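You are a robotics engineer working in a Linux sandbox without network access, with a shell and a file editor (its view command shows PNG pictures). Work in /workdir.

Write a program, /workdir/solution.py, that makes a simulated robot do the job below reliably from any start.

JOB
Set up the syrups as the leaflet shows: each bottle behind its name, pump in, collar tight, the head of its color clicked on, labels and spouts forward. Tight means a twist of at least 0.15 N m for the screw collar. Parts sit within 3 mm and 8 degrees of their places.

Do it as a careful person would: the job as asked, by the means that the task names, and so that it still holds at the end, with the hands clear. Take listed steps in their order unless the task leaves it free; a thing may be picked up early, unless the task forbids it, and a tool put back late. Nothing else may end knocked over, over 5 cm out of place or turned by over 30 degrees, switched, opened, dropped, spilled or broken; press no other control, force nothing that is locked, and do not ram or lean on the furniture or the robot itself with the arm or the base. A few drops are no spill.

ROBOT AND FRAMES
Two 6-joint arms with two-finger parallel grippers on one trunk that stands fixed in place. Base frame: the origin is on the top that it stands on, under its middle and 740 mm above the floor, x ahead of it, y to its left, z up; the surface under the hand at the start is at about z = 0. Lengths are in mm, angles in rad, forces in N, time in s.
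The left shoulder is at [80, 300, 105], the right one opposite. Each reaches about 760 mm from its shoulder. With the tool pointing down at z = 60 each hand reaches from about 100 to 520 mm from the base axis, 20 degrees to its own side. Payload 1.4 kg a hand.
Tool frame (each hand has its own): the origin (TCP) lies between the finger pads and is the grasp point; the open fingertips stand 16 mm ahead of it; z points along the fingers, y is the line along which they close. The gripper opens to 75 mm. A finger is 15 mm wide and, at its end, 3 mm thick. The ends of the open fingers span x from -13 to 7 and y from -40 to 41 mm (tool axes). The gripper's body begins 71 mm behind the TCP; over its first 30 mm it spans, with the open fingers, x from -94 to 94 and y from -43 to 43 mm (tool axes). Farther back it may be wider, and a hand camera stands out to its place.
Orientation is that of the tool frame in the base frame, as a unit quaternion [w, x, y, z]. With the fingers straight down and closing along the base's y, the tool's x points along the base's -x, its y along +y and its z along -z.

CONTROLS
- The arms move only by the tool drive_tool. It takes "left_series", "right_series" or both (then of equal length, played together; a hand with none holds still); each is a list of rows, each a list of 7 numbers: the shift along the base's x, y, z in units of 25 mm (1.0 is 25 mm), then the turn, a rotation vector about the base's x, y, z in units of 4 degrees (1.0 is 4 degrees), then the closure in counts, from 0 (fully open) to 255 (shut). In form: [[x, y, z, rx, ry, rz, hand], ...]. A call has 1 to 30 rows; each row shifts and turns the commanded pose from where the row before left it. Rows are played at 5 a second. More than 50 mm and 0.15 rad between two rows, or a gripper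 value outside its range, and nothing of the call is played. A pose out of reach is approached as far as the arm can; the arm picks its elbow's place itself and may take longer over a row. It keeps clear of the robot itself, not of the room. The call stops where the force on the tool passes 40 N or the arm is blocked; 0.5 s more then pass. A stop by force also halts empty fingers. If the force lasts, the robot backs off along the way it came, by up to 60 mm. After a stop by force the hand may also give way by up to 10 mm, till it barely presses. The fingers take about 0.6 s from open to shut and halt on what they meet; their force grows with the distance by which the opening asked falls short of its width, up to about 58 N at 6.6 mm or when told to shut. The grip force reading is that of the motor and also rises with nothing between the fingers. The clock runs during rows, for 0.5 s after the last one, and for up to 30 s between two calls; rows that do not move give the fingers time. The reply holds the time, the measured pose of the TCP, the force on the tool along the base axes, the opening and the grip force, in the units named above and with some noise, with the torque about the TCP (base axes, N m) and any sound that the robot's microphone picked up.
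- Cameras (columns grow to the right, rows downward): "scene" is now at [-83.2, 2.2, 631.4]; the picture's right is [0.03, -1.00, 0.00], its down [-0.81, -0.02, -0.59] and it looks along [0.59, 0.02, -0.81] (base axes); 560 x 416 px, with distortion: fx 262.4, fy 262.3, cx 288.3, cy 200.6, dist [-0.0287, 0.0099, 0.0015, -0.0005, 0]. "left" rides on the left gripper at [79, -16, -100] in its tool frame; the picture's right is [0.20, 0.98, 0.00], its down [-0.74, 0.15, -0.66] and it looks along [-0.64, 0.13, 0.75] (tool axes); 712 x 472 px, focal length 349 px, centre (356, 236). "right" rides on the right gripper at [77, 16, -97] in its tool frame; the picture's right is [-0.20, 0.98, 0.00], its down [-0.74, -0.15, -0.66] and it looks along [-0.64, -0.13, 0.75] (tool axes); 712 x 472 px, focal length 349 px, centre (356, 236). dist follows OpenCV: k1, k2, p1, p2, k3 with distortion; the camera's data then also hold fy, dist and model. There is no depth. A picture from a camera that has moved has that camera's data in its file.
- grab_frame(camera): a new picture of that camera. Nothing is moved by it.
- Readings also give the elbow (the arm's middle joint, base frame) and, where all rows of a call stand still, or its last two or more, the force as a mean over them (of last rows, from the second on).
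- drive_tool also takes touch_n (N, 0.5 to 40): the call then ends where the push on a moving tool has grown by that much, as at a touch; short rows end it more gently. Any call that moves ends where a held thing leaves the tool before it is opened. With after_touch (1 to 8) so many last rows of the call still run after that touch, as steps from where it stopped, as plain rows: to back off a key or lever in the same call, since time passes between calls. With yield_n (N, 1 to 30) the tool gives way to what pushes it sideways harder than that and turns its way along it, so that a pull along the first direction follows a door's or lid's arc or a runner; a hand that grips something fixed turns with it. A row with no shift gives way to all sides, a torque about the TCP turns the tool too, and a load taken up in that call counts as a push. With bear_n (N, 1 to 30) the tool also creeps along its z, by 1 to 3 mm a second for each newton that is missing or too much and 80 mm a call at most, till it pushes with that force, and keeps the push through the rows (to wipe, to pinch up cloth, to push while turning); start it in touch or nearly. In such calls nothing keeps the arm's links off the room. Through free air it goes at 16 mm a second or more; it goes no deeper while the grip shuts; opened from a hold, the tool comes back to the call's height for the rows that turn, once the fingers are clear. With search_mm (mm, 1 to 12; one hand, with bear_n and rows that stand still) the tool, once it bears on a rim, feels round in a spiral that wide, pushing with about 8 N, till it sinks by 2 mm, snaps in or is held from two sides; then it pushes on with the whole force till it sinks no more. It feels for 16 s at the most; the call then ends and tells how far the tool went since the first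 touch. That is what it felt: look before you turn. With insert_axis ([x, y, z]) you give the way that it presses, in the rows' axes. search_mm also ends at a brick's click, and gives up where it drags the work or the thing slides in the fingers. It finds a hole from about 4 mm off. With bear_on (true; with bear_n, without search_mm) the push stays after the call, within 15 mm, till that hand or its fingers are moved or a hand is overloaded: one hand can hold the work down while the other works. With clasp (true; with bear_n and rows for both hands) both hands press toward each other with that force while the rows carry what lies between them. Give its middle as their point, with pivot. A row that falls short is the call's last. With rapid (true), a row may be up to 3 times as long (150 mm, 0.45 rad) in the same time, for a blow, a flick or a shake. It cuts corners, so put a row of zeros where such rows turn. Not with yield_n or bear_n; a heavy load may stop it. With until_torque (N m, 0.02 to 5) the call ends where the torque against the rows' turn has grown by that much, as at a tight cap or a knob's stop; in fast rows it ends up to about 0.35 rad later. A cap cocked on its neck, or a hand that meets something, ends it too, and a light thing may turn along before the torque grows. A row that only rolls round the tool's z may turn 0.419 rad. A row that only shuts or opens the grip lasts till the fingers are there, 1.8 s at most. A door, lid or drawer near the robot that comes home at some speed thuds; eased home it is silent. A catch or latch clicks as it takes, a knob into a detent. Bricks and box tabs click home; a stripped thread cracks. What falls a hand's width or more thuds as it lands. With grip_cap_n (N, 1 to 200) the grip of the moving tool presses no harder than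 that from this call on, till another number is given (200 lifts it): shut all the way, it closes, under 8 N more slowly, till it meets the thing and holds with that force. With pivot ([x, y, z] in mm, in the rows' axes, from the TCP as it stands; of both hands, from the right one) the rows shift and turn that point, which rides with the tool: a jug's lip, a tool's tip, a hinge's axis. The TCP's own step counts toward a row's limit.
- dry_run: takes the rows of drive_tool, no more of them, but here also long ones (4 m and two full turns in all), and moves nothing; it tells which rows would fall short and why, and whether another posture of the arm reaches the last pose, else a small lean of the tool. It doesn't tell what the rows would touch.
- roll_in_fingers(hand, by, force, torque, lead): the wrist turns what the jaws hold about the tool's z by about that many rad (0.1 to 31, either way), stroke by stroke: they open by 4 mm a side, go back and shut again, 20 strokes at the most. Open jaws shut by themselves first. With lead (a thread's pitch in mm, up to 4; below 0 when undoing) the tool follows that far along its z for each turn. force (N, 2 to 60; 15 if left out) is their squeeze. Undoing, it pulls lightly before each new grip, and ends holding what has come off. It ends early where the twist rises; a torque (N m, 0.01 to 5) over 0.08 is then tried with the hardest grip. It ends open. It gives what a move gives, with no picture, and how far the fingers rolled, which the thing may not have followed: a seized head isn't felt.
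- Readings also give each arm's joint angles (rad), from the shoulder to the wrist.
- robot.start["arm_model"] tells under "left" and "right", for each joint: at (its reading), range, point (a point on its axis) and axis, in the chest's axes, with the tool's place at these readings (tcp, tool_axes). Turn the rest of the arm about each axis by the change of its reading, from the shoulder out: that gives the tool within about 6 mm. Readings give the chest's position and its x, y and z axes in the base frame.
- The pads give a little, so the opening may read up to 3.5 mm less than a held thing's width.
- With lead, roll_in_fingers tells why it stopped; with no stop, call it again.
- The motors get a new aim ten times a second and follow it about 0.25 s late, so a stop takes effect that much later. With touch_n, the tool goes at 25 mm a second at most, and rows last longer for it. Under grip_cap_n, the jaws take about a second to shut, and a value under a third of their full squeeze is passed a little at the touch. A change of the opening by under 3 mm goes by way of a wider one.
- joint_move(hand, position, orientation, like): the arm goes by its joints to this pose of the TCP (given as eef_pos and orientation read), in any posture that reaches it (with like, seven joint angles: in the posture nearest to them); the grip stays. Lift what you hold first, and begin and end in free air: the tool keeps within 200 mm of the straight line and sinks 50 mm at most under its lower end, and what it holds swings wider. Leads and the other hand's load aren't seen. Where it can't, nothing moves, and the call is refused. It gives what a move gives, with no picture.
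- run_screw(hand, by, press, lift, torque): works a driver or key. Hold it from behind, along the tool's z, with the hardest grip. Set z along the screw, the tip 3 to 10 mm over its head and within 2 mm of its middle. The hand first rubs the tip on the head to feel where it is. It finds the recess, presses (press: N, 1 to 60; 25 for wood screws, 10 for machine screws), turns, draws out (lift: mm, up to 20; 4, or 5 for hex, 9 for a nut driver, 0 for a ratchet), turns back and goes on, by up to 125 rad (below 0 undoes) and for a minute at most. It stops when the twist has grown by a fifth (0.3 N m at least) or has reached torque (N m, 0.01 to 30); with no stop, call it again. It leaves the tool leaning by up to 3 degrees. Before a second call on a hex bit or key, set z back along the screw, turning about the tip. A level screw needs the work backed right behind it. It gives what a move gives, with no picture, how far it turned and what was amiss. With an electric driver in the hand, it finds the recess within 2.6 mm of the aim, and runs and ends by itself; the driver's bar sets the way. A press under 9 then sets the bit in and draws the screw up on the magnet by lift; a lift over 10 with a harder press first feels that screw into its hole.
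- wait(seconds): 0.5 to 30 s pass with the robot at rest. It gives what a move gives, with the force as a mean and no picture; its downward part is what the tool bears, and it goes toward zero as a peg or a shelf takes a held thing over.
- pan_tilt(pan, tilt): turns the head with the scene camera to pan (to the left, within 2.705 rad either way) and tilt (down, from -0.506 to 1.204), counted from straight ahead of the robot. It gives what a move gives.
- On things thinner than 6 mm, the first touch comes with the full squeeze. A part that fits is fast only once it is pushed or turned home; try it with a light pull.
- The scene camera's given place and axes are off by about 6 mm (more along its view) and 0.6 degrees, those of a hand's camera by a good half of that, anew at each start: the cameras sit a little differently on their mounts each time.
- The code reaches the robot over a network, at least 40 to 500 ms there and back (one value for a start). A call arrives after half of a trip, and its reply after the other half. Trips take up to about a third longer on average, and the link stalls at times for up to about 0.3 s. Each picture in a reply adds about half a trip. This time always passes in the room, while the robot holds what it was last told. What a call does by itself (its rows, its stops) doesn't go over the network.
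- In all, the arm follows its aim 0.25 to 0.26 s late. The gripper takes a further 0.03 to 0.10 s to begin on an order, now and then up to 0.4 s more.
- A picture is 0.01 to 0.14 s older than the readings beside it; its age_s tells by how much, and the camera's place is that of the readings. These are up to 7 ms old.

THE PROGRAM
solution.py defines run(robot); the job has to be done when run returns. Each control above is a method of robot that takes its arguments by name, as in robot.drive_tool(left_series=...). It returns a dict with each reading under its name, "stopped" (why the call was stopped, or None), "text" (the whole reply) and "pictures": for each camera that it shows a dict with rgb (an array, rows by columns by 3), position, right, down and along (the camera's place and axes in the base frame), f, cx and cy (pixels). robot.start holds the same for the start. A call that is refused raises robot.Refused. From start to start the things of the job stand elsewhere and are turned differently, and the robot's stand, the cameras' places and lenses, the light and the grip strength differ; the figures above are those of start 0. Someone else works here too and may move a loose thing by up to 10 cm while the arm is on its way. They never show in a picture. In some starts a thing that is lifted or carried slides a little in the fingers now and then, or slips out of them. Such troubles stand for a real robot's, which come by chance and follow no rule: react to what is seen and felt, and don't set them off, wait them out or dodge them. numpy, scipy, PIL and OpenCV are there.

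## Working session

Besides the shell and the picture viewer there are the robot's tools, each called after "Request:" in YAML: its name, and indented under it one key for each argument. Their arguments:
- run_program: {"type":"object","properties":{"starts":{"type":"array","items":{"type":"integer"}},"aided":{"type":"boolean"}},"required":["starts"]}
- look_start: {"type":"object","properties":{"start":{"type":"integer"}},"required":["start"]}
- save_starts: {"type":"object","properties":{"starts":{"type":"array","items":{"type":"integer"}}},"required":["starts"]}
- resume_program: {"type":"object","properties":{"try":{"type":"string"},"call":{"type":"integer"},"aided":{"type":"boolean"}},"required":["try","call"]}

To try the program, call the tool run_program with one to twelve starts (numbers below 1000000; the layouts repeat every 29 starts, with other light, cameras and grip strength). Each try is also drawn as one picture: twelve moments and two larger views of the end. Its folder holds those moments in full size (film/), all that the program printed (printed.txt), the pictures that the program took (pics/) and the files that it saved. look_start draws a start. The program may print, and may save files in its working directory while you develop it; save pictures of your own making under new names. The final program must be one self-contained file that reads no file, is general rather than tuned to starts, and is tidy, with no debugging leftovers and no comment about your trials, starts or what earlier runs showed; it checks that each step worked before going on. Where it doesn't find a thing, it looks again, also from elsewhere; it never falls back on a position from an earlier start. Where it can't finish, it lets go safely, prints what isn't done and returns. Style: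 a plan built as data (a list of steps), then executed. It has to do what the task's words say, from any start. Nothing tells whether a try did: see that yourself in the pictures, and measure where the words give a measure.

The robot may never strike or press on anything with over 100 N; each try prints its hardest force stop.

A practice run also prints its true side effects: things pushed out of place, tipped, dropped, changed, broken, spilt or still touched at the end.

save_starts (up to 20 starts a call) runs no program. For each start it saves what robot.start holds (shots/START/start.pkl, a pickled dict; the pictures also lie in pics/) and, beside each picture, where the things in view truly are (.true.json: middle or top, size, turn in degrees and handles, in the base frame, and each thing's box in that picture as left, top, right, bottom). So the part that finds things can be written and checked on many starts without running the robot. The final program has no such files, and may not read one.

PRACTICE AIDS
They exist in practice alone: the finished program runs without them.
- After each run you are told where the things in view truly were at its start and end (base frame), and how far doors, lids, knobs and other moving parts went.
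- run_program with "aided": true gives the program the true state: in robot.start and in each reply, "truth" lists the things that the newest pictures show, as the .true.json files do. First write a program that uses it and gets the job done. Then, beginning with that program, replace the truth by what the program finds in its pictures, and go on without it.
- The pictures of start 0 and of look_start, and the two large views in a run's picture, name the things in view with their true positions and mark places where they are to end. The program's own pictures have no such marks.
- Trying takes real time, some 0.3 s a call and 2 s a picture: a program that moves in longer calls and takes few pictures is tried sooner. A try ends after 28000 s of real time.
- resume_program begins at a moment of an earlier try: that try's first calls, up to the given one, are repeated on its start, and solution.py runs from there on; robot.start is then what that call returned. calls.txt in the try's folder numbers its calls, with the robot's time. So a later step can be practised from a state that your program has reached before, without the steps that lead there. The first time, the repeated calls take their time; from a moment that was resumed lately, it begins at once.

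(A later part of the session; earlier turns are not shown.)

```bash
cd /workdir; cat src/55_things.py; cat src/30_shapes.py
```

```text
# ------------------------------------------------------------------ things

LEAFLET_LEAN = np.arctan2(LEAFLET_DEPTH, LEAFLET_HEIGHT)
BLOCKS = {
    "bottle": [drum(BOTTLE_RADIUS, 0, 120), drum(21, 120, 133), drum(NECK_RADIUS, 133, BOTTLE_HEIGHT)],
    "pump": [drum(3, 0, 78), drum(9, 78, PUMP_FLANGE), drum(13, PUMP_FLANGE, PUMP_FLANGE + 2),
             drum(7, PUMP_FLANGE, PUMP_BOSS), drum(4, PUMP_BOSS, PUMP_LENGTH)],
    "collar": [drum(COLLAR_RADIUS, 0, COLLAR_HEIGHT)],
    "head": [drum(HEAD_RADIUS, 0, HEAD_HEIGHT), box((-SPOUT_LENGTH, -10), (-3.5, 3.5), (11, 22))],
    "rack": [box((BOARD_FRONT, BOARD_BACK), (-BOARD_HALF, BOARD_HALF), (0, BOARD_TOP)),
             Block(Pose(vec(-42, 0, 23), rot_y(45 * DEG)), vec(4, 158, 14))]
    + [drum(CUP_RADIUS + 1, BOARD_TOP, CUP_RIM, *cup_offset(slot)[:2]) for slot in range(4)],
    "stand": [box((-TRAY_HALF, TRAY_HALF), (-STAND_HALF, STAND_HALF), (0, 5)),
              box((-SHELF_HALF, SHELF_HALF), (-STAND_HALF, STAND_HALF), (STAND_TOP - 5, STAND_TOP))]
    + [box((-SHELF_HALF, SHELF_HALF), (y - 3, y + 3), (0, STAND_TOP)) for y in (-107.5, 107.5)],
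    "leaflet": [Block(Pose(vec(LEAFLET_DEPTH / 2 + 5, 0, LEAFLET_HEIGHT / 2), rot_y(LEAFLET_LEAN)),
                      vec(8, LEAFLET_HALF, np.hypot(LEAFLET_DEPTH, LEAFLET_HEIGHT) / 2)),
                box((0, 195), (-LEAFLET_HALF, LEAFLET_HALF), (0, 5))],
}


@dataclass(frozen=True)
class Site:
    """A place for a thing: in a host's frame or, without a host, on the table."""
    host: object
    local: Pose

    @property
    def pose(self):
        return self.host.pose @ self.local if self.host else self.local

    def turned(self, angle):
        return Site(self.host, self.local.swung(angle, self.local.p))


def cup_site(rack, slot):
    return Site(rack, Pose(cup_offset(slot) + CUP_FLOOR * UP))


def hole_site(stand, hole):
    return Site(stand, standing(0, (1.5 - hole) * PUMP_SPACING, STAND_TOP - PUMP_FLANGE))


def seat_site(bottle, kind):
    """Where a part goes on a bottle in the rack, facing forward."""
    height = {"pump": PUMP_SEAT, "collar": COLLAR_LOOSE, "head": HEAD_SEAT}[kind]
    return Site(bottle, standing(0, 0, height, -bottle.local.yaw))


class Thing:
    """A thing on the table, or in a host that takes it along: another thing or a hand."""

    def __init__(self, kind, shape, flavour=""):
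        self.kind, self.shape, self.flavour = kind, shape, flavour
        self.has_corners = kind not in ("bottle", "pump", "collar")
        self.host, self.local = None, standing(0, 0)
        self.moved = False      # whether someone has moved it since its front was seen
        self.names = ()         # of a rack: the flavours on its tags
        self.sealed = False     # of a bottle: whether its collar is tight
        self.screwed = 0.0      # of a collar: how far it has been turned
        self.balked = False     # of a held thing: whether it would not go into its place as it is held

    def __str__(self):
        return f"{self.flavour} {self.kind}".strip()

    @property
    def site(self):
        return Site(self.host, self.local)

    @site.setter
    def site(self, site):
        self.host, self.local = site.host, site.local

    @property
    def pose(self):
        return self.site.pose

    @pose.setter
    def pose(self, pose):
        self.local = self.host.pose.inverse() @ pose if self.host else pose

    def hand_to(self, host):
        pose = self.pose
        self.host = host
        self.pose = pose

    def rides_on(self, host):
        return self.host is host or isinstance(self.host, Thing) and self.host.rides_on(host)

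    def blocks(self, pose=None):
        pose = pose or self.pose
        return [block.placed(pose) for block in BLOCKS[self.kind]]


# ----------------------------------------------------------------- finding

TABLE_LOW, TABLE_HIGH = vec(70, -630), vec(700, 630)
SURE = 0.33     # the share of a shape's edges that has to show


def outline_of(thing):
    """A thing's shape; of a bottle or a head, just the part that looks the same from all sides."""
    plain = {"bottle": sleeve_shape, "head": head_body_shape}
    return plain[thing.kind](thing.flavour) if thing.kind in plain else thing.shape


def nearest_views(views, shape, pose, count):
    """The views that show most of a shape, and from closest."""
    def worth(view):
        points = drawn_edges(view, shape, pose)[0]
        return view.shows(view.project(points)).mean() / norm(points.mean(0) - view.camera.p)

    worths = np.array([worth(view) for view in views])
    return [views[k] for k in np.argsort(-worths)[:count] if worths[k] > 0]


def presence(shape, pose, views, solids):
    """How well a shape's edges show at a pose (0 to 1), and how much of it the views hold in all."""
    total = np.sum([edge_evidence(v, shape, pose, 2.5, solids.hide) for v in views] + [[[0], [0]]], 0)
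    return total[0, 0] / (total[1, 0] + 0.15), total[1, 0]


def likeness(shape, pose, views, solids):
    """The share of a shape's outline in sight that has the right colour inside, whatever lies behind it."""
    values = []
    for view in views:
        points, pixels, across, looks = drawn_edges(view, shape, pose)
        inner = pixels - across * np.maximum(2.5 * view.focal[0] / norm(points - view.camera.p), 2.0)[:, None]
        seen = view.shows(inner) & ~solids.hide(view, points)
        for look in set(looks[seen]) - {"any", "ridge"}:
            values += list(view.sample(look.split()[0], inner[seen & (looks == look)]))
    return sum(values) / (len(values) + 3)


def best_along(shape, pose, views, solids, low, high):
    """A long shape fits in part at many places along its length. Gives the one where it fits best."""
    shifts = np.outer(np.clip(np.arange(-300, 301, 3), low[1] - pose.p[1], high[1] - pose.p[1]), pose.R[:, 1])
    met, seen = np.sum([edge_evidence(view, shape, pose, 3, solids.hide, shifts) for view in views], 0)
    return pose.shifted(shifts[(met - 0.3 * seen).argmax()])


def search(shape, views, solids, yaws=(0.0,), step=6.0, low=TABLE_LOW, high=TABLE_HIGH, rise=0.0):
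    """Where a shape stands on the table: (presence, pose) of each likely place, the best first.

    rise: how far the table's height may be off."""
    side = 18
    shifts = step * (np.mgrid[:side, :side, :1].reshape(3, -1).T - (side / 2, side / 2, 0))
    tiles = [np.arange(a, b, side * step) + side * step / 2 for a, b in zip(low, high)]
    guesses = []
    for x, y in itertools.product(*tiles):
        places = vec(x, y, 0) + shifts
        free = (solids.distance(places + 12 * UP) > 8) & (places[:, :2] <= high).all(1)
        worths = np.array([v.shows(v.project(places + 30 * UP)).mean() / norm(v.camera.p - (x, y, 0))
                           for v in views])
        near = [views[k] for k in np.argsort(-worths)[:6] if worths[k] > 0]
        for yaw in yaws if near else ():
            met, seen = np.sum([edge_evidence(v, shape, standing(x, y, 0, yaw), 0.7 * step, solids.hide, shifts, True)
                                for v in near], 0)
            scores = free * met / (seen + 0.4)
            guesses += [(scores[k], standing(*places[k], yaw)) for k in np.argsort(-scores)[:12]]
    tried, found = [], []

    def examine(guess):
        tried.append(guess)
        near = nearest_views(views, shape, guess, 6)
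        if near:
            spread = (step, step, rise, 0, 0, 4 * (len(yaws) > 1))
            pose = fit_shape(shape, guess, spread, near, hidden=solids.hide).pose
            found.append((presence(shape, pose, near, solids)[0], pose))

    for score, guess in sorted(guesses, key=lambda entry: -entry[0]):
        if score > 0.2 and len(tried) < 10 and all(norm(guess.p - other.p) > 3 * step for other in tried):
            examine(guess)
    found.sort(key=lambda entry: -entry[0])
    for _, pose in found[:2 * (len(yaws) > 1)]:
        examine(best_along(shape, pose, views, solids, low, high))
    found.sort(key=lambda entry: -entry[0])
    return [(score, pose) for k, (score, pose) in enumerate(found)
            if all(norm((pose.p - other.p)[:2]) > 22 for _, other in found[:k])]


def centred_views(thing, views, solids):
    """Copies of the views that show a thing, their cameras moved so that it shows just where it is taken to be."""
    shape, centred = outline_of(thing), []
    for view in nearest_views(views, shape, thing.pose, 6):
        seen = fit_shape(shape, thing.pose, (3, 3, 3, 0, 0, 0), [view], hidden=solids.hide).pose
        if presence(shape, seen, [view], solids)[0] > 0.25:
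            centred.append(copy(view))
            centred[-1].camera = view.camera.shifted(thing.pose.p - seen.p)
    return centred


def spout_yaw(head, views, solids):
    """A head's yaw from where its spout stands out from its body, and the doubt left."""
    yaws, spout = head.pose.yaw + np.arange(0, 360, 4) * DEG, spout_shape(head.flavour)
    body = Solids(head.blocks()[:1])

    def unclear(view, points):
        eye = SimpleNamespace(camera=view.camera, arms=view.arms[:0])
        return solids.hide(view, points) | body.hide(eye, 2 * points - view.camera.p)

    met, seen = np.sum([[edge_evidence(view, spout, standing(*head.pose.p, yaw), 2.5, unclear) for yaw in yaws]
                        for view in views], 0)[..., 0].T
    scores = met - 0.25 * seen
    guess = standing(*head.pose.p, yaws[scores.argmax()])
    yaw = fit_shape(head.shape, guess, (0.5, 0.5, 0.5, 0, 0, 5), views, (5, 3, 2), solids.hide).pose.yaw
    return yaw, abs(wrap(yaws[scores >= scores.max() - 0.05] - yaw)).max()


def label_yaw(bottle, views, solids):
    """A bottle's yaw from where its sleeve shows and where the label covers it, and the doubt left."""
    angles = np.arange(360) * DEG
    around = np.array([toward(a) for a in angles])
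    votes = np.zeros(360)
    for view in views:
        rings = bottle.pose(np.outer((91, 78, 64, 52), UP))[:, None] + BOTTLE_RADIUS * around
        pixels = view.project(rings)
        sleeve = view.sample(bottle.flavour, pixels)
        seen = view.shows(pixels) & ~solids.hide(view, rings.reshape(-1, 3)).reshape(4, -1)
        to_eye = view.camera.p - rings[2]
        weight = ramp((unit(to_eye) * around).sum(1), 0.2, 0.7) * (200 / norm(to_eye)) ** 2
        votes += weight * seen[0] * (seen[1:] * (sleeve[0] * (1 - sleeve[1:]) - sleeve[1:])).mean(0)
    covered = abs(wrap(angles[:, None] + np.pi - angles)) < LABEL_HALF
    scores = covered @ votes
    likely = angles[scores >= scores.max() - max(0.8 * abs(votes).max(), 1e-6)]
    yaw = np.angle(np.exp(1j * likely).sum())
    return yaw, abs(wrap(likely - yaw)).max()


def tag_names(rack, views):
    """The flavours on the rack's tags, from left to right."""
    x, z = np.mean([TAG_FOOT, TAG_TOP], 0)
    spots = rack([[cup_offset(slot) + (x + d, y, z + d) for y in range(-30, 31, 10) for d in (-6, 6)]
                  for slot in range(4)])
    seen = {name: sum((v.sample(name, v.project(spots)) * v.shows(v.project(spots))).sum(1) for v in views)
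            for name in FLAVOURS}
    return max(itertools.permutations(FLAVOURS),
               key=lambda names: sum(seen[name][slot] for slot, name in enumerate(names)))


def whole_rack(pose, views, solids):
    """The rack's pose, moved by whole cups to where most of it shows with four different tags."""
    def shown(pose):
        return np.prod(presence(rack_shape(tag_names(pose, views)), pose, views, solids))

    return max((pose @ standing(0, cups * CUP_SPACING) for cups in range(-3, 4)), key=shown)


# ------------------------------------------------------------------ shapes
# Each thing's frame has its origin in the middle of its foot, z up, and x toward its back.

FLAVOURS = tuple(HUES)
CUP_SPACING, CUP_RADIUS, CUP_RIM, CUP_FLOOR = 80.0, 29.7, 44.0, 16.0
BOARD_FRONT, BOARD_BACK, BOARD_HALF, BOARD_TOP = -54.5, 38.0, 165.0, 14.0
TAG_FOOT, TAG_TOP, TAG_HALF = (-53.9, 16.4), (-35.1, 34.8), 36.0
BOTTLE_RADIUS, BOTTLE_HEIGHT, NECK_RADIUS = 26.0, 155.0, 14.0
SLEEVE, LABEL_HALF = (33.0, 97.0), 77.5 * DEG
PUMP_FLANGE, PUMP_BOSS, PUMP_LENGTH = 126.0, 148.0, 170.0
STAND_TOP, STAND_HALF, SHELF_HALF, TRAY_HALF, PUMP_SPACING = 135.0, 110.3, 22.0, 39.0, 50.0
LEAFLET_HALF, LEAFLET_DEPTH, LEAFLET_HEIGHT = 210.0, 150.0, 264.0
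COLLAR_RADIUS, COLLAR_HEIGHT = 17.8, 20.0
HEAD_RADIUS, SKIRT_RADIUS, HEAD_HEIGHT, SPOUT_LENGTH = 13.0, 10.6, 24.0, 41.0
PUMP_SEAT = BOTTLE_HEIGHT - PUMP_FLANGE     # the heights of the parts' feet over the bottle's
COLLAR_LOOSE, COLLAR_TIGHT, HEAD_SEAT = 148.0, 142.0, 187.0


def finger_shape(opening):
    outline = (((-17.6, 0.1, 2), (-48.1, 2.1, -32), (-1, 0, 1), 20),
               ((6.2, 7.7, -12), (6.2, 21.9, -46), (0, 1, 0), 16),
               ((6.0, 3.45, 12), (6.0, 6.25, -4), (0, 1, 0), 12),
               ((6.0, 0.8, 15.8), (6.0, 2.0, 15.8), (0, 0, 1), 3))
    half = vec(0, opening / 2, 0)
    edges = [line_edge((start + half) * side, (end + half) * side, out * side, "dark", count)
             for start, end, out, count in outline for side in (vec(1, 1, 1), vec(1, -1, 1))]
    return lambda eye: edges


def cup_offset(slot):
    return vec(0, (1.5 - slot) * CUP_SPACING, 0)


def rack_shape(names):
    """names: the flavour on each tag, from left to right."""
    (foot_x, foot_z), (top_x, top_z) = TAG_FOOT, TAG_TOP

    def shape(eye):
        edges = [line_edge((BOARD_FRONT, -160, 0), (BOARD_FRONT, 160, 0), (-1, 0, -1), "dark", 16)]
        for slot, name in enumerate(names):
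            cup = [arc_edge(CUP_RADIUS, CUP_RIM, 0, 2 * np.pi, "ridge", count=20),
                   line_edge((foot_x, -32, foot_z), (foot_x, 32, foot_z), (-1, 0, -1), name),
                   line_edge((top_x, -32, top_z), (top_x, 32, top_z), (1, 0, 1), name),
                   line_edge((BOARD_BACK, -40, BOARD_TOP), (BOARD_BACK, 40, BOARD_TOP),
                             (1, 0, 1), "dark", 5)]
            cup += [line_edge((foot_x, s * TAG_HALF, foot_z), (top_x, s * TAG_HALF, top_z),
                              (0, s, 0), name, 5) for s in (1, -1)]
            edges += placed(cup, Pose(cup_offset(slot)))
        return edges
    return shape


def sleeve_shape(name):
    def shape(eye):
        front, (low, high) = facing(eye, BOTTLE_RADIUS), SLEEVE
        sides = ((low + 1, low + 8, name, 4), (low + 10, high - 14, "any", 8), (high - 12, high - 1, name, 5))
        return [edge for side in sides for edge in side_edges(eye, BOTTLE_RADIUS, *side)] + [
            arc_edge(BOTTLE_RADIUS, low, *front, name + " on syrup", -UP),
            arc_edge(BOTTLE_RADIUS, high, *front, name + " on syrup", UP)]
    return shape


def bottle_shape(name):
    sleeve = sleeve_shape(name)
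    return lambda eye: (sleeve(eye) + side_edges(eye, 24.1, 99, 108, "any", 3)
                        + [end_edge(eye, 23.8, 110, 1, "any", 10)] + side_edges(eye, 13.4, 135, 153, "any", 4))


def collar_shape(eye):
    return side_edges(eye, COLLAR_RADIUS, 2, 18, "dark", 6) + [
        end_edge(eye, 17.0, COLLAR_HEIGHT, 1, "dark", 18), end_edge(eye, 17.2, 0, -1, "dark", 18)]


def head_body_shape(name):
    def shape(eye):
        return side_edges(eye, SKIRT_RADIUS, 1, 12, name, 6) + [
            end_edge(eye, SKIRT_RADIUS, 0, -1, name), end_edge(eye, HEAD_RADIUS, 23.2, 1, name)]
    return shape


def spout_shape(name):
    def tube(eye, root, tip, count):
        side = unit(np.cross(tip - root, eye - root))
        return [line_edge(root + 3 * out, tip + 3 * out, out, name, count) for out in (side, -side)]

    return lambda eye: (tube(eye, vec(-17, 0, 18.6), vec(-33, 0, 18.1), 7)
                        + tube(eye, vec(-36.1, 0, 15), vec(-38.2, 0, 10.5), 4))


def head_shape(name):
    body, spout = head_body_shape(name), spout_shape(name)
    return lambda eye: body(eye) + spout(eye)


def pump_shape(eye):
    parts = ((2.9, 3, 75, 14, None), (2.9, 77, 90, 4, 8.6), (8.6, 91, 122, 7, None),
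             (6.85, 131, 146, 5, None), (3.9, 152, 168, 6, None))
    return [edge for radius, low, high, count, top_radius in parts
            for edge in side_edges(eye, radius, low, high, "any", count, top_radius)] + [
        end_edge(eye, 13.2, PUMP_FLANGE + 0.4, -1, "any"), end_edge(eye, 2.9, PUMP_LENGTH, 1, "any", 3)]


def stand_shape(eye):
    near = 1 if eye[0] > 0 else -1
    tray, shelf = near * TRAY_HALF, near * SHELF_HALF
    edges = [line_edge((x, -104, z), (x, 104, z), (x, 0, up), "any", 12) for x, z, up in (
        (tray, 0, -40), (-tray, 5, 40), (shelf, STAND_TOP - 4.3, -20), (-shelf, STAND_TOP, 20))]
    for side in (1, -1):
        outer, inner, out = side * STAND_HALF, side * (STAND_HALF - 5.3), (0, side, 0)
        far = outer if eye[1] * side > STAND_HALF else inner
        edges += [line_edge((shelf, outer, STAND_TOP), (-shelf, outer, STAND_TOP), out, "any", 4),
                  line_edge((shelf, outer, 8), (shelf, outer, 128), out, "any"),
                  line_edge((shelf, inner, 8), (shelf, inner, 128), out, "any"),
                  line_edge((-shelf, far, 8), (-shelf, far, 105), out, "any")]
    return edges


def leaflet_shape(eye):
    half, depth, height = LEAFLET_HALF, LEAFLET_DEPTH, LEAFLET_HEIGHT
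    return [line_edge((0, -half, 3), (0, half, 3), (-1, 0, -1), "any", 16),
            line_edge((depth, -half, height), (depth, half, height), UP, "any", 16)] + [
        line_edge((0, y, 3), (depth, y, height), (0, y, 0), "any", 14) for y in (half, -half)]
```

```bash
cd /workdir; cat src/60_world.py
```

```text
# ------------------------------------------------------------------- world

SAFE_HEIGHT = 235.0
UNSEEN = [box((100, 900), (-900, 900), (0, 180)), box((480, 900), (-900, 900), (0, 280))]
THINGS_IN_ALL = 19
CROSSING = 40.0     # how far a hand may pass the other one toward that one's side
# Poses of the left hand above everything, mirrored for the right one:
# bearing and distance from the arm's base, tilt, and heading counted from that bearing.
REST = (65, 270, 0, 0)
SURVEY = ((40, 390, 0, -85), (55, 220, 0, -105), (30, 170, 0, 0), (5, 200, 0, 80), (-50, 230, 0, 105),
          (-52, 400, 0, 75), (-48, 400, 28, 30), (-40, 420, 58, 10), (-62, 380, 0, -75),
          (-15, 340, 0, -90), (0, 340, 48, -20), (-60, 330, 62, 45), (-50, 150, 0, -10), (-10, 160, 0, -10))
# For the search: the grid's step, and the yaws to try in degrees.
SEARCHES = {"bottle": (7, [0]), "collar": (6, [0]), "head": (6, [0]), "rack": (10, range(-24, 25, 4)),
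            "stand": (10, range(-50, 51, 5)), "leaflet": (12, range(-18, 19, 3))}


class World:
    """The arms and what is known of the things round them."""

    def __init__(self, robot):
        self.link = Link(robot)
        self.arms = [Arm(self.link, hand) for hand in ("left", "right")]
        self.things = []
        self.fixed = [drum(50, 0, 80), drum(35, 80, 300, -30), box((-400, -35), (-90, 90), (0, 700))]
        for arm in self.arms:
            x, y, _ = arm.model.base
            self.fixed += [box((x - 40, x + 40), (y - 103, y + 103), (0, 62)), drum(55, 0, 130, x, y),
                           box((-900, 900), sorted((700 * arm.side, 900 * arm.side)), (0, 900))]
        self.unseen = UNSEEN
        self.head_camera_error = Pose(np.zeros(3))
        self.open_views = {}

    def other(self, arm):
        return self.arms[arm is self.arms[0]]

    def every(self, kind):
        return [thing for thing in self.things if thing.kind == kind]

    def the(self, kind, flavour=""):
        for thing in self.every(kind):
            if thing.flavour == flavour:
                return thing
        raise Failure(f"the {flavour} {kind} was not found".replace("  ", " "))

    def part_of(self, host, kind=None):
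        return next((t for t in self.things if t.host is host and kind in (None, t.kind)), None)

    def with_riders(self, thing):
        return [thing] + [t for t in self.things if t.rides_on(thing)]

    def solids(self, without=(), more=()):
        blocks = [block for thing in self.things if thing not in without for block in thing.blocks()]
        return Solids(self.fixed + self.unseen + blocks + list(more))

    def space(self, arm):
        """The room for an arm as it is now, with what it holds."""
        held = self.part_of(arm)
        space = partial(Space, arm.model, self.solids([held]), self.other(arm).spheres(), arm.opening)
        if held is None:
            return space()
        return space(held.blocks(held.local), held.pose.lean + 8 * DEG if held.kind == "bottle" else np.pi)

    def workspace(self, arm, solids, opening):
        """The room for an empty hand among solids once the other one is at rest."""
        other = self.other(arm)
        return Space(arm.model, solids, other.spheres(self.high_pose(other, *REST)), opening)

    # ---- moving about

    def fly(self, arm, pose, effort=2500):
        """Take a hand to a pose, the slower the closer it passes things. Gives whether there was a way."""
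        space, goal = self.space(arm), arm.model.motors_for(pose)
        if joint_room(goal) < 0:
            return False
        if joint_distance(goal, arm.aimed) < 1:
            return True
        route = space.route(arm.aimed, goal, effort)
        if route is None:
            return False
        steps = np.clip([8 + 0.7 * space.gaps(q).min() for q in route], 8, 26 if self.part_of(arm) else 38)
        arm.follow([arm.model.tool(q) for q in route], steps, 2)
        if not arm.model.load:
            arm.trim_order()
        return True

    def travel(self, arm, pose, may_send_away=True):
        """Take a hand to a pose, sending the other one off if need be."""
        if may_send_away:
            self.make_room(arm, [pose], 8)
            if self.fly(arm, pose):
                return
            self.park(self.other(arm), False)
        if not self.fly(arm, pose):
            raise Failure(f"the {arm.hand} arm has no free way")

    def make_room(self, arm, poses, margin=20):
        """Send the other arm to rest if it is too near some poses, or if the two would cross."""
        other = self.other(arm)
        crossed = arm.side * (other.pose.p - poses[0].p)[1] > CROSSING
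        if crossed or arm_gaps(np.vstack([arm.spheres(pose) for pose in poses]), other.spheres()).min() < margin:
            self.park(other, False)

    def park(self, arm, may_send_away=True):
        self.travel(arm, self.high_pose(arm, *REST), may_send_away)

    @staticmethod
    def high_pose(arm, angle, distance, tilt, heading):
        point = arm.model.base * (1, 1, 0) + distance * toward(arm.side * angle * DEG) + SAFE_HEIGHT * UP
        return leaned_to_reach(arm.model, tool_pose(point, arm.side * (angle + heading) * DEG, tilt * DEG))

    # ---- looking

    def look(self, arm):
        view = arm.look()
        view.arms = np.vstack([self.other(arm).spheres(), arm.spheres()[-UPPER_ARM_SPHERES:]])
        return view

    def overview(self):
        picture = self.link.call("grab_frame", camera="scene")["pictures"]["scene"]
        view = View(picture, self.head_camera_error @ read_camera(picture))
        view.arms = np.vstack([arm.spheres() for arm in self.arms])
        return view

    def aim_camera(self, arm, marks, subjects, liked, keep_off=()):
        """Take a hand to where its camera has some marks in plain sight.

        liked: the headings to look along; keep_off: spheres where the other arm will be."""
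        if self.part_of(arm):
            return False
        template, mount, other_hand = self.open_views[arm], arm.model.mount(), self.other(arm).pose.p
        keep_off = np.vstack([np.reshape(keep_off, (-1, 4)), self.other(arm).spheres()])
        space = Space(arm.model, self.solids(), keep_off, FULL_OPENING)
        screens, middle = self.solids(subjects), marks.mean(0)
        poses = [arm.aim]
        for heading, tilt, distance, drop in itertools.product(
                range(-130, 131, 13), range(5, 96, 15), (190, 240, 310), (0, 30)):
            tool = tool_pose(middle, heading * DEG, tilt * DEG)
            poses.append(tool.shifted(-tool.R @ (mount.p + distance * unit(vec(drop - 10, 0, 0) - mount.p))))
        options = []
        for pose in poses:
            q, camera = arm.model.motors_for(pose), pose @ mount
            if joint_room(q) > 3 * DEG:
                framed = template.shows(template.project(marks, camera))
                off = abs(wrap(bearing(middle - camera.p) - np.array(liked))).min()
                way = joint_distance(q, arm.aimed)
                cost = 1.5 * off ** 2 + norm(middle - camera.p) / 250 + way / 3000 + 0.1 * (way > 1)
                crossed = arm.side * (other_hand - pose.p)[1] > CROSSING
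                options.append((cost + 4 * (1 - framed.mean()) + 2 * crossed, framed, pose))
        best = []
        for cost, framed, pose in sorted(options, key=lambda option: option[0]):
            if len(best) == 6 and cost >= best[-1][0]:
                break
            hidden = screens.hide(SimpleNamespace(camera=pose @ mount, arms=keep_off), marks)
            cost += 4 * (framed & hidden).mean() + 2 * space.strain([pose], 10)
            if cost < np.inf and (framed & ~hidden).mean() > 0.3:
                best = sorted(best + [(cost, pose)], key=lambda option: option[0])[:6]
        arm.open()
        return any(self.fly(arm, pose, 200) for _, pose in best[:1] + best[2::3])

    # ---- knowing where things are

    def survey(self):
        """Look at the whole table with both hands, calibrate them, and find everything."""
        for arm in self.arms:
            pose = arm.pose
            arm.follow([leaned_to_reach(arm.model, pose.shifted(z * UP))
                        for z in np.linspace(0, SAFE_HEIGHT - pose.p[2], 5)[1:]], 25)
        self.link.call("pan_tilt", pan=0.0, tilt=0.95)
        views = self.tour()
        if attempt(self.find_all, views) or len(self.things) < THINGS_IN_ALL:
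            self.things, self.unseen = [], UNSEEN
            self.find_all(views + self.tour(aside=11))
        back = max(thing.pose.p[0] + (200 if thing.kind == "leaflet" else 60) for thing in self.things)
        self.unseen = [box((back, 1200), (-900, 900), (0, 900))]
        if not self.every("leaflet"):
            self.unseen.append(box((110, 600), (-300, 300), (0, 280)).placed(self.the("rack").pose))
        view, origin = self.overview(), Pose(np.zeros(3))
        fit = fit_shape(joined_shape(self.things, origin), origin, (12, 12, 12, 1, 1, 1), [view],
                        (14, 12, 9, 6, 4, 3, 2), Solids(self.fixed).hide, Pose(view.camera.p))
        self.head_camera_error = fit.pose.inverse()

    def tour(self, aside=0):
        """Views from all round, taken by the empty hands so many degrees aside from the usual stops."""
        views, arms = [], [arm for arm in self.arms if not self.part_of(arm)]
        for arm in arms[1:]:
            self.park(arm)
        for arm in arms:
            for angle, *stop in SURVEY:
                pose = self.high_pose(arm, angle + aside, *stop)
                if pose and self.fly(arm, pose, 600):
                    arm.open()
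                    views.append(self.look(arm))
                    self.open_views[arm] = views[-1]
            self.park(arm, False)
        return views

    def find_all(self, views):
        def add(kind, shape, flavour="", count=1, rise=0.0):
            for pose in self.places_of(Thing(kind, shape, flavour), views, rise=rise)[:count]:
                self.things.append(Thing(kind, shape, flavour))
                self.things[-1].pose = pose

        calibration, self.unseen = Calibration([arm.model for arm in self.arms], views), []
        for name in FLAVOURS:
            add("bottle", bottle_shape(name), name, rise=10)
        add("rack", rack_shape(["colour"] * 4), rise=10)
        if not self.every("rack"):
            self.unseen = UNSEEN
        rack = self.the("rack")
        rack.pose = whole_rack(rack.pose, views, self.solids([rack]))
        rack.names = tag_names(rack.pose, views)
        rack.shape = rack_shape(rack.names)
        calibration.anchor(self.things)
        add("leaflet", leaflet_shape)
        add("stand", stand_shape)
        add("collar", collar_shape, count=4)
        for name in FLAVOURS:
            add("head", head_shape(name), name)
        for thing in self.things:
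            self.find_front(thing, views)
        calibration.anchor(self.things)
        for stand, hole in itertools.product(self.every("stand"), range(4)):
            self.things.append(Thing("pump", pump_shape))
            self.things[-1].site = hole_site(stand, hole)

    def places_of(self, thing, views, within=None, rise=0.0, least=SURE):
        """Where a thing may stand, the likeliest place first; within so many mm of where it was."""
        step, yaws = SEARCHES[thing.kind]
        region = (thing.pose.p[:2] - within, thing.pose.p[:2] + within) if within else (TABLE_LOW, TABLE_HIGH)
        found = search(outline_of(thing), views, self.solids(self.with_riders(thing)),
                       thing.pose.yaw + np.array(yaws) * DEG, step, *region, rise)
        return [pose for score, pose in found if score > least]

    def find_front(self, thing, views):
        """Find which way a head's spout or a bottle's label points. Gives the doubt left."""
        reader, solids = {"head": spout_yaw, "bottle": label_yaw}.get(thing.kind), self.solids([thing])
        views = centred_views(thing, views, solids) if reader else []
        if not views:
            return np.pi
        yaw, doubt = reader(thing, views, solids)
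        thing.pose, thing.moved = thing.pose.swung(yaw - thing.pose.yaw, thing.pose.p), False
        return doubt

    def sighted(self, things, views, spread=(3, 3, 1, 0, 0, 2), reaches=(9, 6, 4, 3, 2)):
        """The pose of the first of some things that sit together, as far as views show it; None if they are gone."""
        first, solids = things[0], self.solids(things)
        shape = joined_shape(things, first.pose)
        spread = (*spread[:5], spread[5] * first.has_corners)
        if presence(shape, first.pose, views, solids)[1] < 0.12:
            return first.pose
        fit = fit_shape(shape, first.pose, spread, views, reaches, solids.hide)
        plain = presence(shape, fit.pose, views, solids)[0] > 0.25
        return fit.pose if plain or fit.support > 0.38 and likeness(shape, fit.pose, views, solids) > 0.55 else None

    def take_stock(self, view):
        """Look for whatever is no longer where it should show in a view. Gives what has moved."""
        moved = []
        for thing in [t for t in self.things if t.host is None and t.kind in SEARCHES]:
            solids = self.solids([thing])
            score, seen = presence(thing.shape, thing.pose, [view], solids)
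            if seen < 0.4 or score > 0.45 or view.tool and norm(thing.pose.p - view.camera.p) > 450:
                continue
            nearby = fit_shape(thing.shape, thing.pose, (3, 3, 2, 0, 0, 0), [view], (5, 3, 2), solids.hide).pose
            if norm(nearby.p - thing.pose.p) < 7:
                score = max(score, presence(thing.shape, nearby, [view], solids)[0])
            places = self.places_of(thing, [view], 125, least=max(0.42, score + 0.2)) if score < 0.4 else []
            shift = places[0].p - thing.pose.p if places else np.zeros(3)
            if norm(shift) > 12 and norm(np.cross(shift, unit(thing.pose.p - view.camera.p))) > 9:
                print(f"The {thing} has been moved.")
                thing.pose, thing.moved = places[0], True
                moved.append(thing)
        return moved

    def follow_nudges(self, views):
        """Notice if the rack or the stand has been shifted a little, with all that is in it."""
        for base in self.every("rack") + self.every("stand"):
            group = self.with_riders(base)
            shape, solids = joined_shape(group, base.pose), self.solids(group)
            near = nearest_views(views, shape, base.pose, 4)
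            score, seen = presence(shape, base.pose, near, solids)
            if seen > 0.45:
                pose = fit_shape(shape, base.pose, (8, 8, 0, 0, 0, 2), near, (9, 7, 5, 4, 3, 2), solids.hide).pose
                shift = norm(pose.p - base.pose.p) + 80 * abs(wrap(pose.yaw - base.pose.yaw))
                if shift > 4.5 and presence(shape, pose, near, solids)[0] > max(0.28, score + 0.03):
                    print(f"The {base} has shifted.")
                    base.pose = pose

    def review(self):
        view = self.overview()
        moved = self.take_stock(view)
        self.follow_nudges([view])
        return moved

    def seats_for(self, thing):
        """The free sites in other things that can take a thing."""
        racked = [bottle for bottle in self.every("bottle") if bottle.host in self.every("rack")]
        sites = []
        if thing.kind == "bottle":
            sites = [cup_site(rack, slot) for rack in self.every("rack") for slot in range(4)]
        elif thing.kind == "pump":
            sites = [hole_site(stand, hole) for stand in self.every("stand") for hole in range(4)]
            sites += [seat_site(bottle, "pump") for bottle in racked]
        elif thing.kind in ("collar", "head"):
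            sites = [seat_site(bottle, thing.kind) for bottle in racked if self.part_of(bottle, "pump")]
        others = [other.pose.p for other in self.every(thing.kind) if other is not thing]
        return [site for site in sites if all(norm(site.pose.p - other) > 20 for other in others)]

    def likeliest_site(self, thing, views, within):
        """Where a thing shows best, on the table or in another thing; or None."""
        solids, options = self.solids(self.with_riders(thing)), []
        if thing.host and thing.kind != "pump" and self.sighted([thing], views):
            options.append((0.5, thing.site))
        for pose in self.places_of(thing, views, within) if thing.kind in SEARCHES else ():
            options.append((presence(outline_of(thing), pose, views, solids)[0], Site(None, pose)))
        for site in self.seats_for(thing):
            screens = self.solids(self.with_riders(site.host) + [thing])
            near = nearest_views(views, thing.shape, site.pose, 4)
            if near and norm((site.pose.p - thing.pose.p)[:2]) < 60:
                pose = fit_shape(outline_of(thing), site.pose, (2, 2, 3, 0, 0, 0), near, (7, 5, 3, 2), screens.hide).pose
                score = presence(outline_of(thing), pose, near, screens)[0] + 0.08
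                options.append((score, thing.site if norm(site.pose.p - thing.pose.p) < 8 and thing.host else site))
        score, site = max(options, key=lambda option: option[0], default=(0, None))
        return site if score > SURE else None

    def look_round(self, thing):
        """Views of where a thing was and of the table round it."""
        foot = thing.pose.p * (1, 1, 0)
        marks = foot + np.array([80 * toward(a) + 20 * UP for a in range(6)] + [(0, 0, z) for z in (20, 100, 180)])
        views = [self.overview()]
        for arm in self.arms:
            self.aim_camera(arm, marks, [thing], [bearing(foot - arm.model.base)])
        return views + [self.look(arm) for arm in self.arms] + [self.overview()]

    def hunt(self, thing):
        """Find a thing again that is not where it was, looking from ever more places."""
        views = []
        for look, within in ((partial(self.look_round, thing), 160), (self.tour, None)):
            views += look()
            self.follow_nudges(views)
            site = self.likeliest_site(thing, views, within)
            if site:
                thing.site = site
                self.find_front(thing, views)
                return
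        self.things = [t for t in self.things if t not in self.with_riders(thing)]
        raise Failure(f"the {thing} is nowhere to be seen")
```

```bash
cd /workdir; cat src/10_base.py; cat src/50_arm.py
```

```text
import itertools
import re
from copy import copy
from dataclasses import dataclass, field
from functools import partial
from types import SimpleNamespace

import cv2
import numpy as np
from scipy.spatial.distance import cdist
from scipy.spatial.transform import Rotation

DEG = np.pi / 180
UP = np.array([0.0, 0.0, 1.0])


class Failure(Exception):
    """A step could not be done as planned."""


class Missing(Failure):
    """A thing does not show where it should be."""

    def __init__(self, thing):
        super().__init__(f"the {thing} is not where it should be")
        self.thing = thing


def attempt(action, *arguments):
    """Gives the trouble that an action ended in, or None."""
    try:
        action(*arguments)
    except (Failure, ArithmeticError, AttributeError, LookupError, TypeError, ValueError, cv2.error) as trouble:
        return trouble
    return None


# ---------------------------------------------------------------- geometry

def rot_x(a):
    c, s = np.cos(a), np.sin(a)
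    return np.array([[1, 0, 0], [0, c, -s], [0, s, c]])


def rot_y(a):
    c, s = np.cos(a), np.sin(a)
    return np.array([[c, 0, s], [0, 1, 0], [-s, 0, c]])


def rot_z(a):
    c, s = np.cos(a), np.sin(a)
    return np.array([[c, -s, 0], [s, c, 0], [0, 0, 1]])


def turn_matrix(vector):
    return cv2.Rodrigues(np.asarray(vector, float))[0]


def turn_vector(matrix):
    return Rotation.from_matrix(matrix).as_rotvec()


def vec(*numbers):
    return np.array(numbers, float)


def norm(v):
    return np.sqrt(np.einsum("...i,...i", v, v))


def unit(v):
    return v / np.maximum(norm(v), 1e-9)[..., None]


def wrap(angle):
    return (angle + np.pi) % (2 * np.pi) - np.pi


def bearing(v):
    return np.arctan2(v[1], v[0])


def toward(angle):
    return vec(np.cos(angle), np.sin(angle), 0)


def ramp(x, zero, one):
    return np.clip((x - zero) / (one - zero), 0, 1)


@dataclass(frozen=True)
class Pose:
    """A rigid placement: origin p and axes R (as columns)."""
    p: np.ndarray
    R: np.ndarray = field(default_factory=lambda: np.eye(3))

    def __matmul__(self, other):
        return Pose(self.p + self.R @ other.p, self.R @ other.R)

    def __call__(self, points):
        return np.asarray(points, float) @ self.R.T + self.p

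    def inverse(self):
        return Pose(-self.R.T @ self.p, self.R.T)

    def shifted(self, by):
        return Pose(self.p + by, self.R)

    def nudged(self, x):
        """Shifted by x[:3] and turned about its own origin by x[3:], in the outer axes."""
        return Pose(self.p + x[:3], turn_matrix(x[3:6]) @ self.R)

    def swung(self, angle, about):
        """Turned about the upright line through a point."""
        return Pose(about + rot_z(angle) @ (self.p - about), rot_z(angle) @ self.R)

    def gap_to(self, other):
        return np.concatenate([other.p - self.p, turn_vector(other.R @ self.R.T)])

    @property
    def yaw(self):
        return bearing(self.R[:, 0])

    @property
    def lean(self):
        return np.arccos(np.clip(self.R[2, 2], -1, 1))


def standing(x, y, z=0.0, yaw=0.0):
    return Pose(vec(x, y, z), rot_z(yaw))


def tool_pose(point, heading, tilt):
    """The fingers lean by tilt from straight down toward heading and close on a level line."""
    return Pose(np.asarray(point, float), rot_z(heading) @ rot_y(np.pi - tilt))


def backed(tool, distance):
    return tool.shifted(-distance * tool.R[:, 2])


# -------------------------------------------------------------- kinematics

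UPPER_ARM, FOREARM, FOREARM_RISE, WRIST = 264.0, 245.0, 60.0, 74.0
SHOULDER_REACH = 20.0
TCP_FROM_WRIST = vec(44.0, 0, 166.3)
JOINT_LOW = vec(-2.58, -1.536, 0.035, -1.536, -1.43, -2.059)
JOINT_HIGH = vec(2.58, 2.059, 3.054, 1.536, 1.43, 2.059)    # the fifth stops short of the wrist's singularity
LINK_MASSES = (1.47, 0.98, 0.47, 0.4, 0.7)
SAG_PER_NM = vec(0, 0.03, 0.09, 0.22, 0.45, 0.2) * DEG
STIFFNESS = vec(270, 270, 270, 20, 20, 12) * 1e3    # N mm a radian
JOINT_PLAY = vec(0, 0, 0, 0.05, 0.1, 0) * DEG


def chain(base, q):
    """The tool's pose, a point on each joint's axis, and these axes."""
    a = rot_z(q[0])
    b = a @ rot_y(q[1])
    c = b @ rot_y(q[2])
    d = c @ rot_y(q[3])
    e = d @ rot_x(q[4]) @ rot_z(q[5])
    shoulder = base + SHOULDER_REACH * a[:, 0]
    elbow = shoulder + UPPER_ARM * b[:, 2]
    wrist = elbow + FOREARM * c[:, 2] - FOREARM_RISE * c[:, 0]
    hand = wrist + WRIST * d[:, 2]
    points = np.array([base, shoulder, elbow, wrist, hand, hand])
    axes = np.array([UP, a[:, 1], a[:, 1], a[:, 1], d[:, 0], e[:, 2]])
    return Pose(hand + e @ TCP_FROM_WRIST, e), points, axes


def solve_joints(base, pose):
    """The joint angles, elbow up, that give a tool pose; None beyond the arm's length."""
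    hand = pose.p - pose.R @ TCP_FROM_WRIST - base
    swing = bearing(hand)
    m = rot_z(-swing) @ pose.R
    pitch = (np.arctan2(m[0, 2], m[2, 2]) + 0.5) % (2 * np.pi) - 0.5
    out = np.hypot(hand[0], hand[1]) - SHOULDER_REACH - WRIST * np.sin(pitch)
    high = hand[2] - WRIST * np.cos(pitch)
    fore = np.hypot(FOREARM, FOREARM_RISE)
    cosine = (out ** 2 + high ** 2 - UPPER_ARM ** 2 - fore ** 2) / (2 * UPPER_ARM * fore)
    if abs(cosine) > 0.999:
        return None
    bend = np.arccos(cosine)
    shoulder = np.arctan2(out, high) - np.arctan2(fore * np.sin(bend), UPPER_ARM + fore * cosine)
    elbow = bend + np.arctan2(FOREARM_RISE, FOREARM)
    return vec(swing, shoulder, elbow, pitch - shoulder - elbow,
               -np.arcsin(np.clip(m[1, 2], -1, 1)), np.arctan2(m[1, 0], m[1, 1]))


def sag(base, q, load):
    """How far each joint gives under the arm's weight and a load (kg) in the fingers."""
    tool, points, axes = chain(base, q)
    centres = np.vstack([(points[1:4] + points[2:5]) / 2, points[4],
                         points[4] + tool.R @ vec(15, 0, 75), tool.p])
    weights = 9.81e-3 * vec(*LINK_MASSES, load)
    borne = np.triu(np.ones((6, 6)), -1) * weights
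    lever = borne @ centres - borne.sum(1)[:, None] * points
    torque = lever[:, 0] * axes[:, 1] - lever[:, 1] * axes[:, 0]
    return SAG_PER_NM * torque + JOINT_PLAY * np.tanh(torque / 0.1)


def joint_room(q):
    """The angle left to the nearest end of a joint's range, the stretched elbow counted as one."""
    if q is None:
        return -1.0
    return min((q - JOINT_LOW).min(), (JOINT_HIGH - q).min(), 0.5 * (q[2] - 0.36))


# ------------------------------------------------------------------ motion

FULL_OPENING = 75.0
ROW_UNITS = vec(25, 25, 25, 4 * DEG, 4 * DEG, 4 * DEG)
ROW_TURN = 0.125
BLOCKED_LAG = 12.0
STICTION = vec(0.08, 0.05, 0.08, 0.4, 0.4, 0.4) * DEG   # how far a moving joint trails its order


def paced(path, step):
    """Rows along a path of close poses, at most step mm apart, that start and stop gently."""
    gaps = np.array([a.gap_to(b) for a, b in zip(path, path[1:])])
    turn = ROW_TURN * np.minimum(np.divide(step, 12), 1)
    marks = np.cumsum(np.r_[0, np.maximum(norm(gaps[:, :3]) / step, norm(gaps[:, 3:]) / turn) + 1e-6])
    count = int(np.ceil(marks[-1] + min(2.0, 2 * marks[-1])))
    speeds = np.minimum(np.minimum(np.arange(1, count + 1), np.arange(count, 0, -1)), 3)
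    places = np.interp(np.cumsum(speeds) / speeds.sum() * marks[-1], marks, np.arange(len(path)))
    whole = np.minimum(places.astype(int), len(gaps) - 1)
    return [path[k].nudged(gaps[k] * (t - k)) for k, t in zip(whole, places)]


class Link:
    """The robot with its latest readings."""

    def __init__(self, robot):
        self.robot, self.reading = robot, robot.start
        self.snaps = 0

    def call(self, control, **arguments):
        try:
            reply = getattr(self.robot, control)(**arguments)
        except self.robot.Refused as refusal:
            raise Failure(f"{control} was refused: {refusal}") from refusal
        if "clock" in reply:
            self.reading = reply
        self.snaps += bool(re.search(r"heard:.*(snap|click)", reply["text"]))
        return reply


class Arm:
    """Moves one hand by its true pose, as the arm's model gives it."""

    def __init__(self, link, hand):
        self.link, self.hand = link, hand
        self.side = 1 if hand == "left" else -1
        self.model = ArmModel(link.reading, hand)
        self.closure = 0
        self.take_reading_as_order()

    def take_reading_as_order(self):
        self.order, self.aimed, self.drag = read_pose(self.link.reading, self.hand), self.q, np.zeros(6)

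    def trim_order(self):
        """The rows are relative, so their sum drifts; in free air the reading tells where it has got to."""
        gap = chain(self.model.base, self.aimed)[0].gap_to(read_pose(self.link.reading, self.hand))
        self.order = self.order.nudged(0.25 * gap)
        if norm(gap[:3]) > 8 or norm(gap[3:]) > 3 * DEG:
            self.take_reading_as_order()

    def snagged(self, why):
        """Note the posture as one to keep away from. Gives the failure to raise."""
        self.model.snags = np.vstack([self.model.snags, self.q])
        return Failure(f"the {self.hand} arm was stopped: {why}")

    def read(self, name):
        return np.array(self.link.reading[f"{self.hand}_{name}"])

    @property
    def opening(self):
        return float(self.read("gripper_width"))

    @property
    def q(self):
        return solve_joints(self.model.base, read_pose(self.link.reading, self.hand))

    @property
    def pose(self):
        return self.model.tool(self.q)

    @property
    def aim(self):
        return self.model.tool(self.aimed)

    def spheres(self, pose=None, opening=None):
        q = self.q if pose is None else self.model.motors_for(pose)
        if q is None:
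            raise Failure(f"a pose is out of the {self.hand} arm's reach")
        return body_spheres(self.model, q, opening or self.opening)[1]

    def give(self):
        """The shift and turn of the aim that make the blocked hand press down by one newton more."""
        tool, points, axes = chain(self.model.base, self.q)
        slopes = np.hstack([np.cross(axes, tool.p - points), axes])
        return -(slopes[:, 2] / STIFFNESS) @ slopes

    def _rows(self, q):
        self.drag = np.clip(self.drag + (q - self.aimed) / (0.15 * DEG), -1, 1)
        before, self.aimed = self.order, q
        self.order = chain(self.model.base, q + self.drag * STICTION)[0]
        gap = before.gap_to(self.order)
        count = int(max(norm(gap[:3]) / 48, norm(gap[3:]) / 0.145)) + 1
        return [(gap / count / ROW_UNITS).tolist() + [self.closure]] * count

    def _send(self, angles, options):
        """Drive through joint angles. Gives those left over where a row fell short, which ends a call."""
        rows = [(k, row) for k, q in enumerate(angles) for row in self._rows(q)]
        for first in range(0, len(rows), 30):
            series = {self.hand + "_series": [row for _, row in rows[first:first + 30]]}
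            reply = self.link.call("drive_tool", **series, **options)
            if reply["stopped"]:
                slipped = "left the tool" in reply["stopped"]
                raise Failure("the grip was lost") if slipped else self.snagged(reply["stopped"])
            short = re.search(r"out of reach\D*(\d+)", reply["text"])
            if short:
                return angles[rows[first + int(short[1]) - 1][0]:]
        return []

    def play(self, poses, **options):
        """Send poses as rows, once more from one that falls short. A stop ends the motion."""
        angles = [self.model.motors_for(pose) for pose in poses]
        if min(map(joint_room, angles)) < min(0, joint_room(self.aimed) - 0.005):
            raise Failure(f"a pose is out of the {self.hand} arm's reach")
        for _ in range(2):
            try:
                angles = self._send(angles, options)
            finally:
                if angles:
                    self.take_reading_as_order()
        if angles:
            raise self.snagged("it cannot reach a pose")

    def follow(self, path, step=30, rest=1):
        rows = paced([self.aim] + path, step)
        self.play(rows + rows[-1:] * rest)

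    def line(self, goal, step=15, rest=1):
        self.follow([goal], step, rest)

    def shift(self, by, step=15, rest=1):
        self.line(self.aim.shifted(by), step, rest)

    def settle(self, goal, tolerance=0.7, point=np.zeros(3), step=15, tries=7, height_tolerance=2.0):
        """Steer by the readings until a point of the tool frame is where the goal puts it."""
        for attempt in range(tries):
            gap = self.pose.gap_to(goal)
            miss = goal(point) - self.pose(point)
            straight = norm(gap[3:]) < 1.2 * DEG
            if norm(miss[:2]) < tolerance and abs(miss[2]) < height_tolerance and straight:
                break
            if norm(self.aim.p - self.pose.p) > BLOCKED_LAG + 20 * self.model.load:
                raise self.snagged("something holds the hand back")
            if attempt and straight:
                gap = np.r_[miss * (1, 1, abs(miss[2]) > height_tolerance / 2), 0, 0, 0]
            self.line(self.aim.nudged(gap * (0.65 if norm(miss) < 4 else 1)), step)

    def set_opening(self, width):
        """Takes effect with the next rows. Gives whether that is a change."""
        before, self.closure = self.closure, int(np.clip(255 * (1 - width / FULL_OPENING), 0, 255))
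        return self.closure != before

    def open(self, width=FULL_OPENING):
        if self.set_opening(width):
            self.play([self.aim] * 2)

    def shut(self, force):
        self.set_opening(0)
        self.play([self.aim] * 3, grip_cap_n=force)
        return self.opening

    def look(self):
        picture = self.link.call("grab_frame", camera=self.hand)["pictures"][self.hand]
        return self.model.view(picture, self.opening)
```

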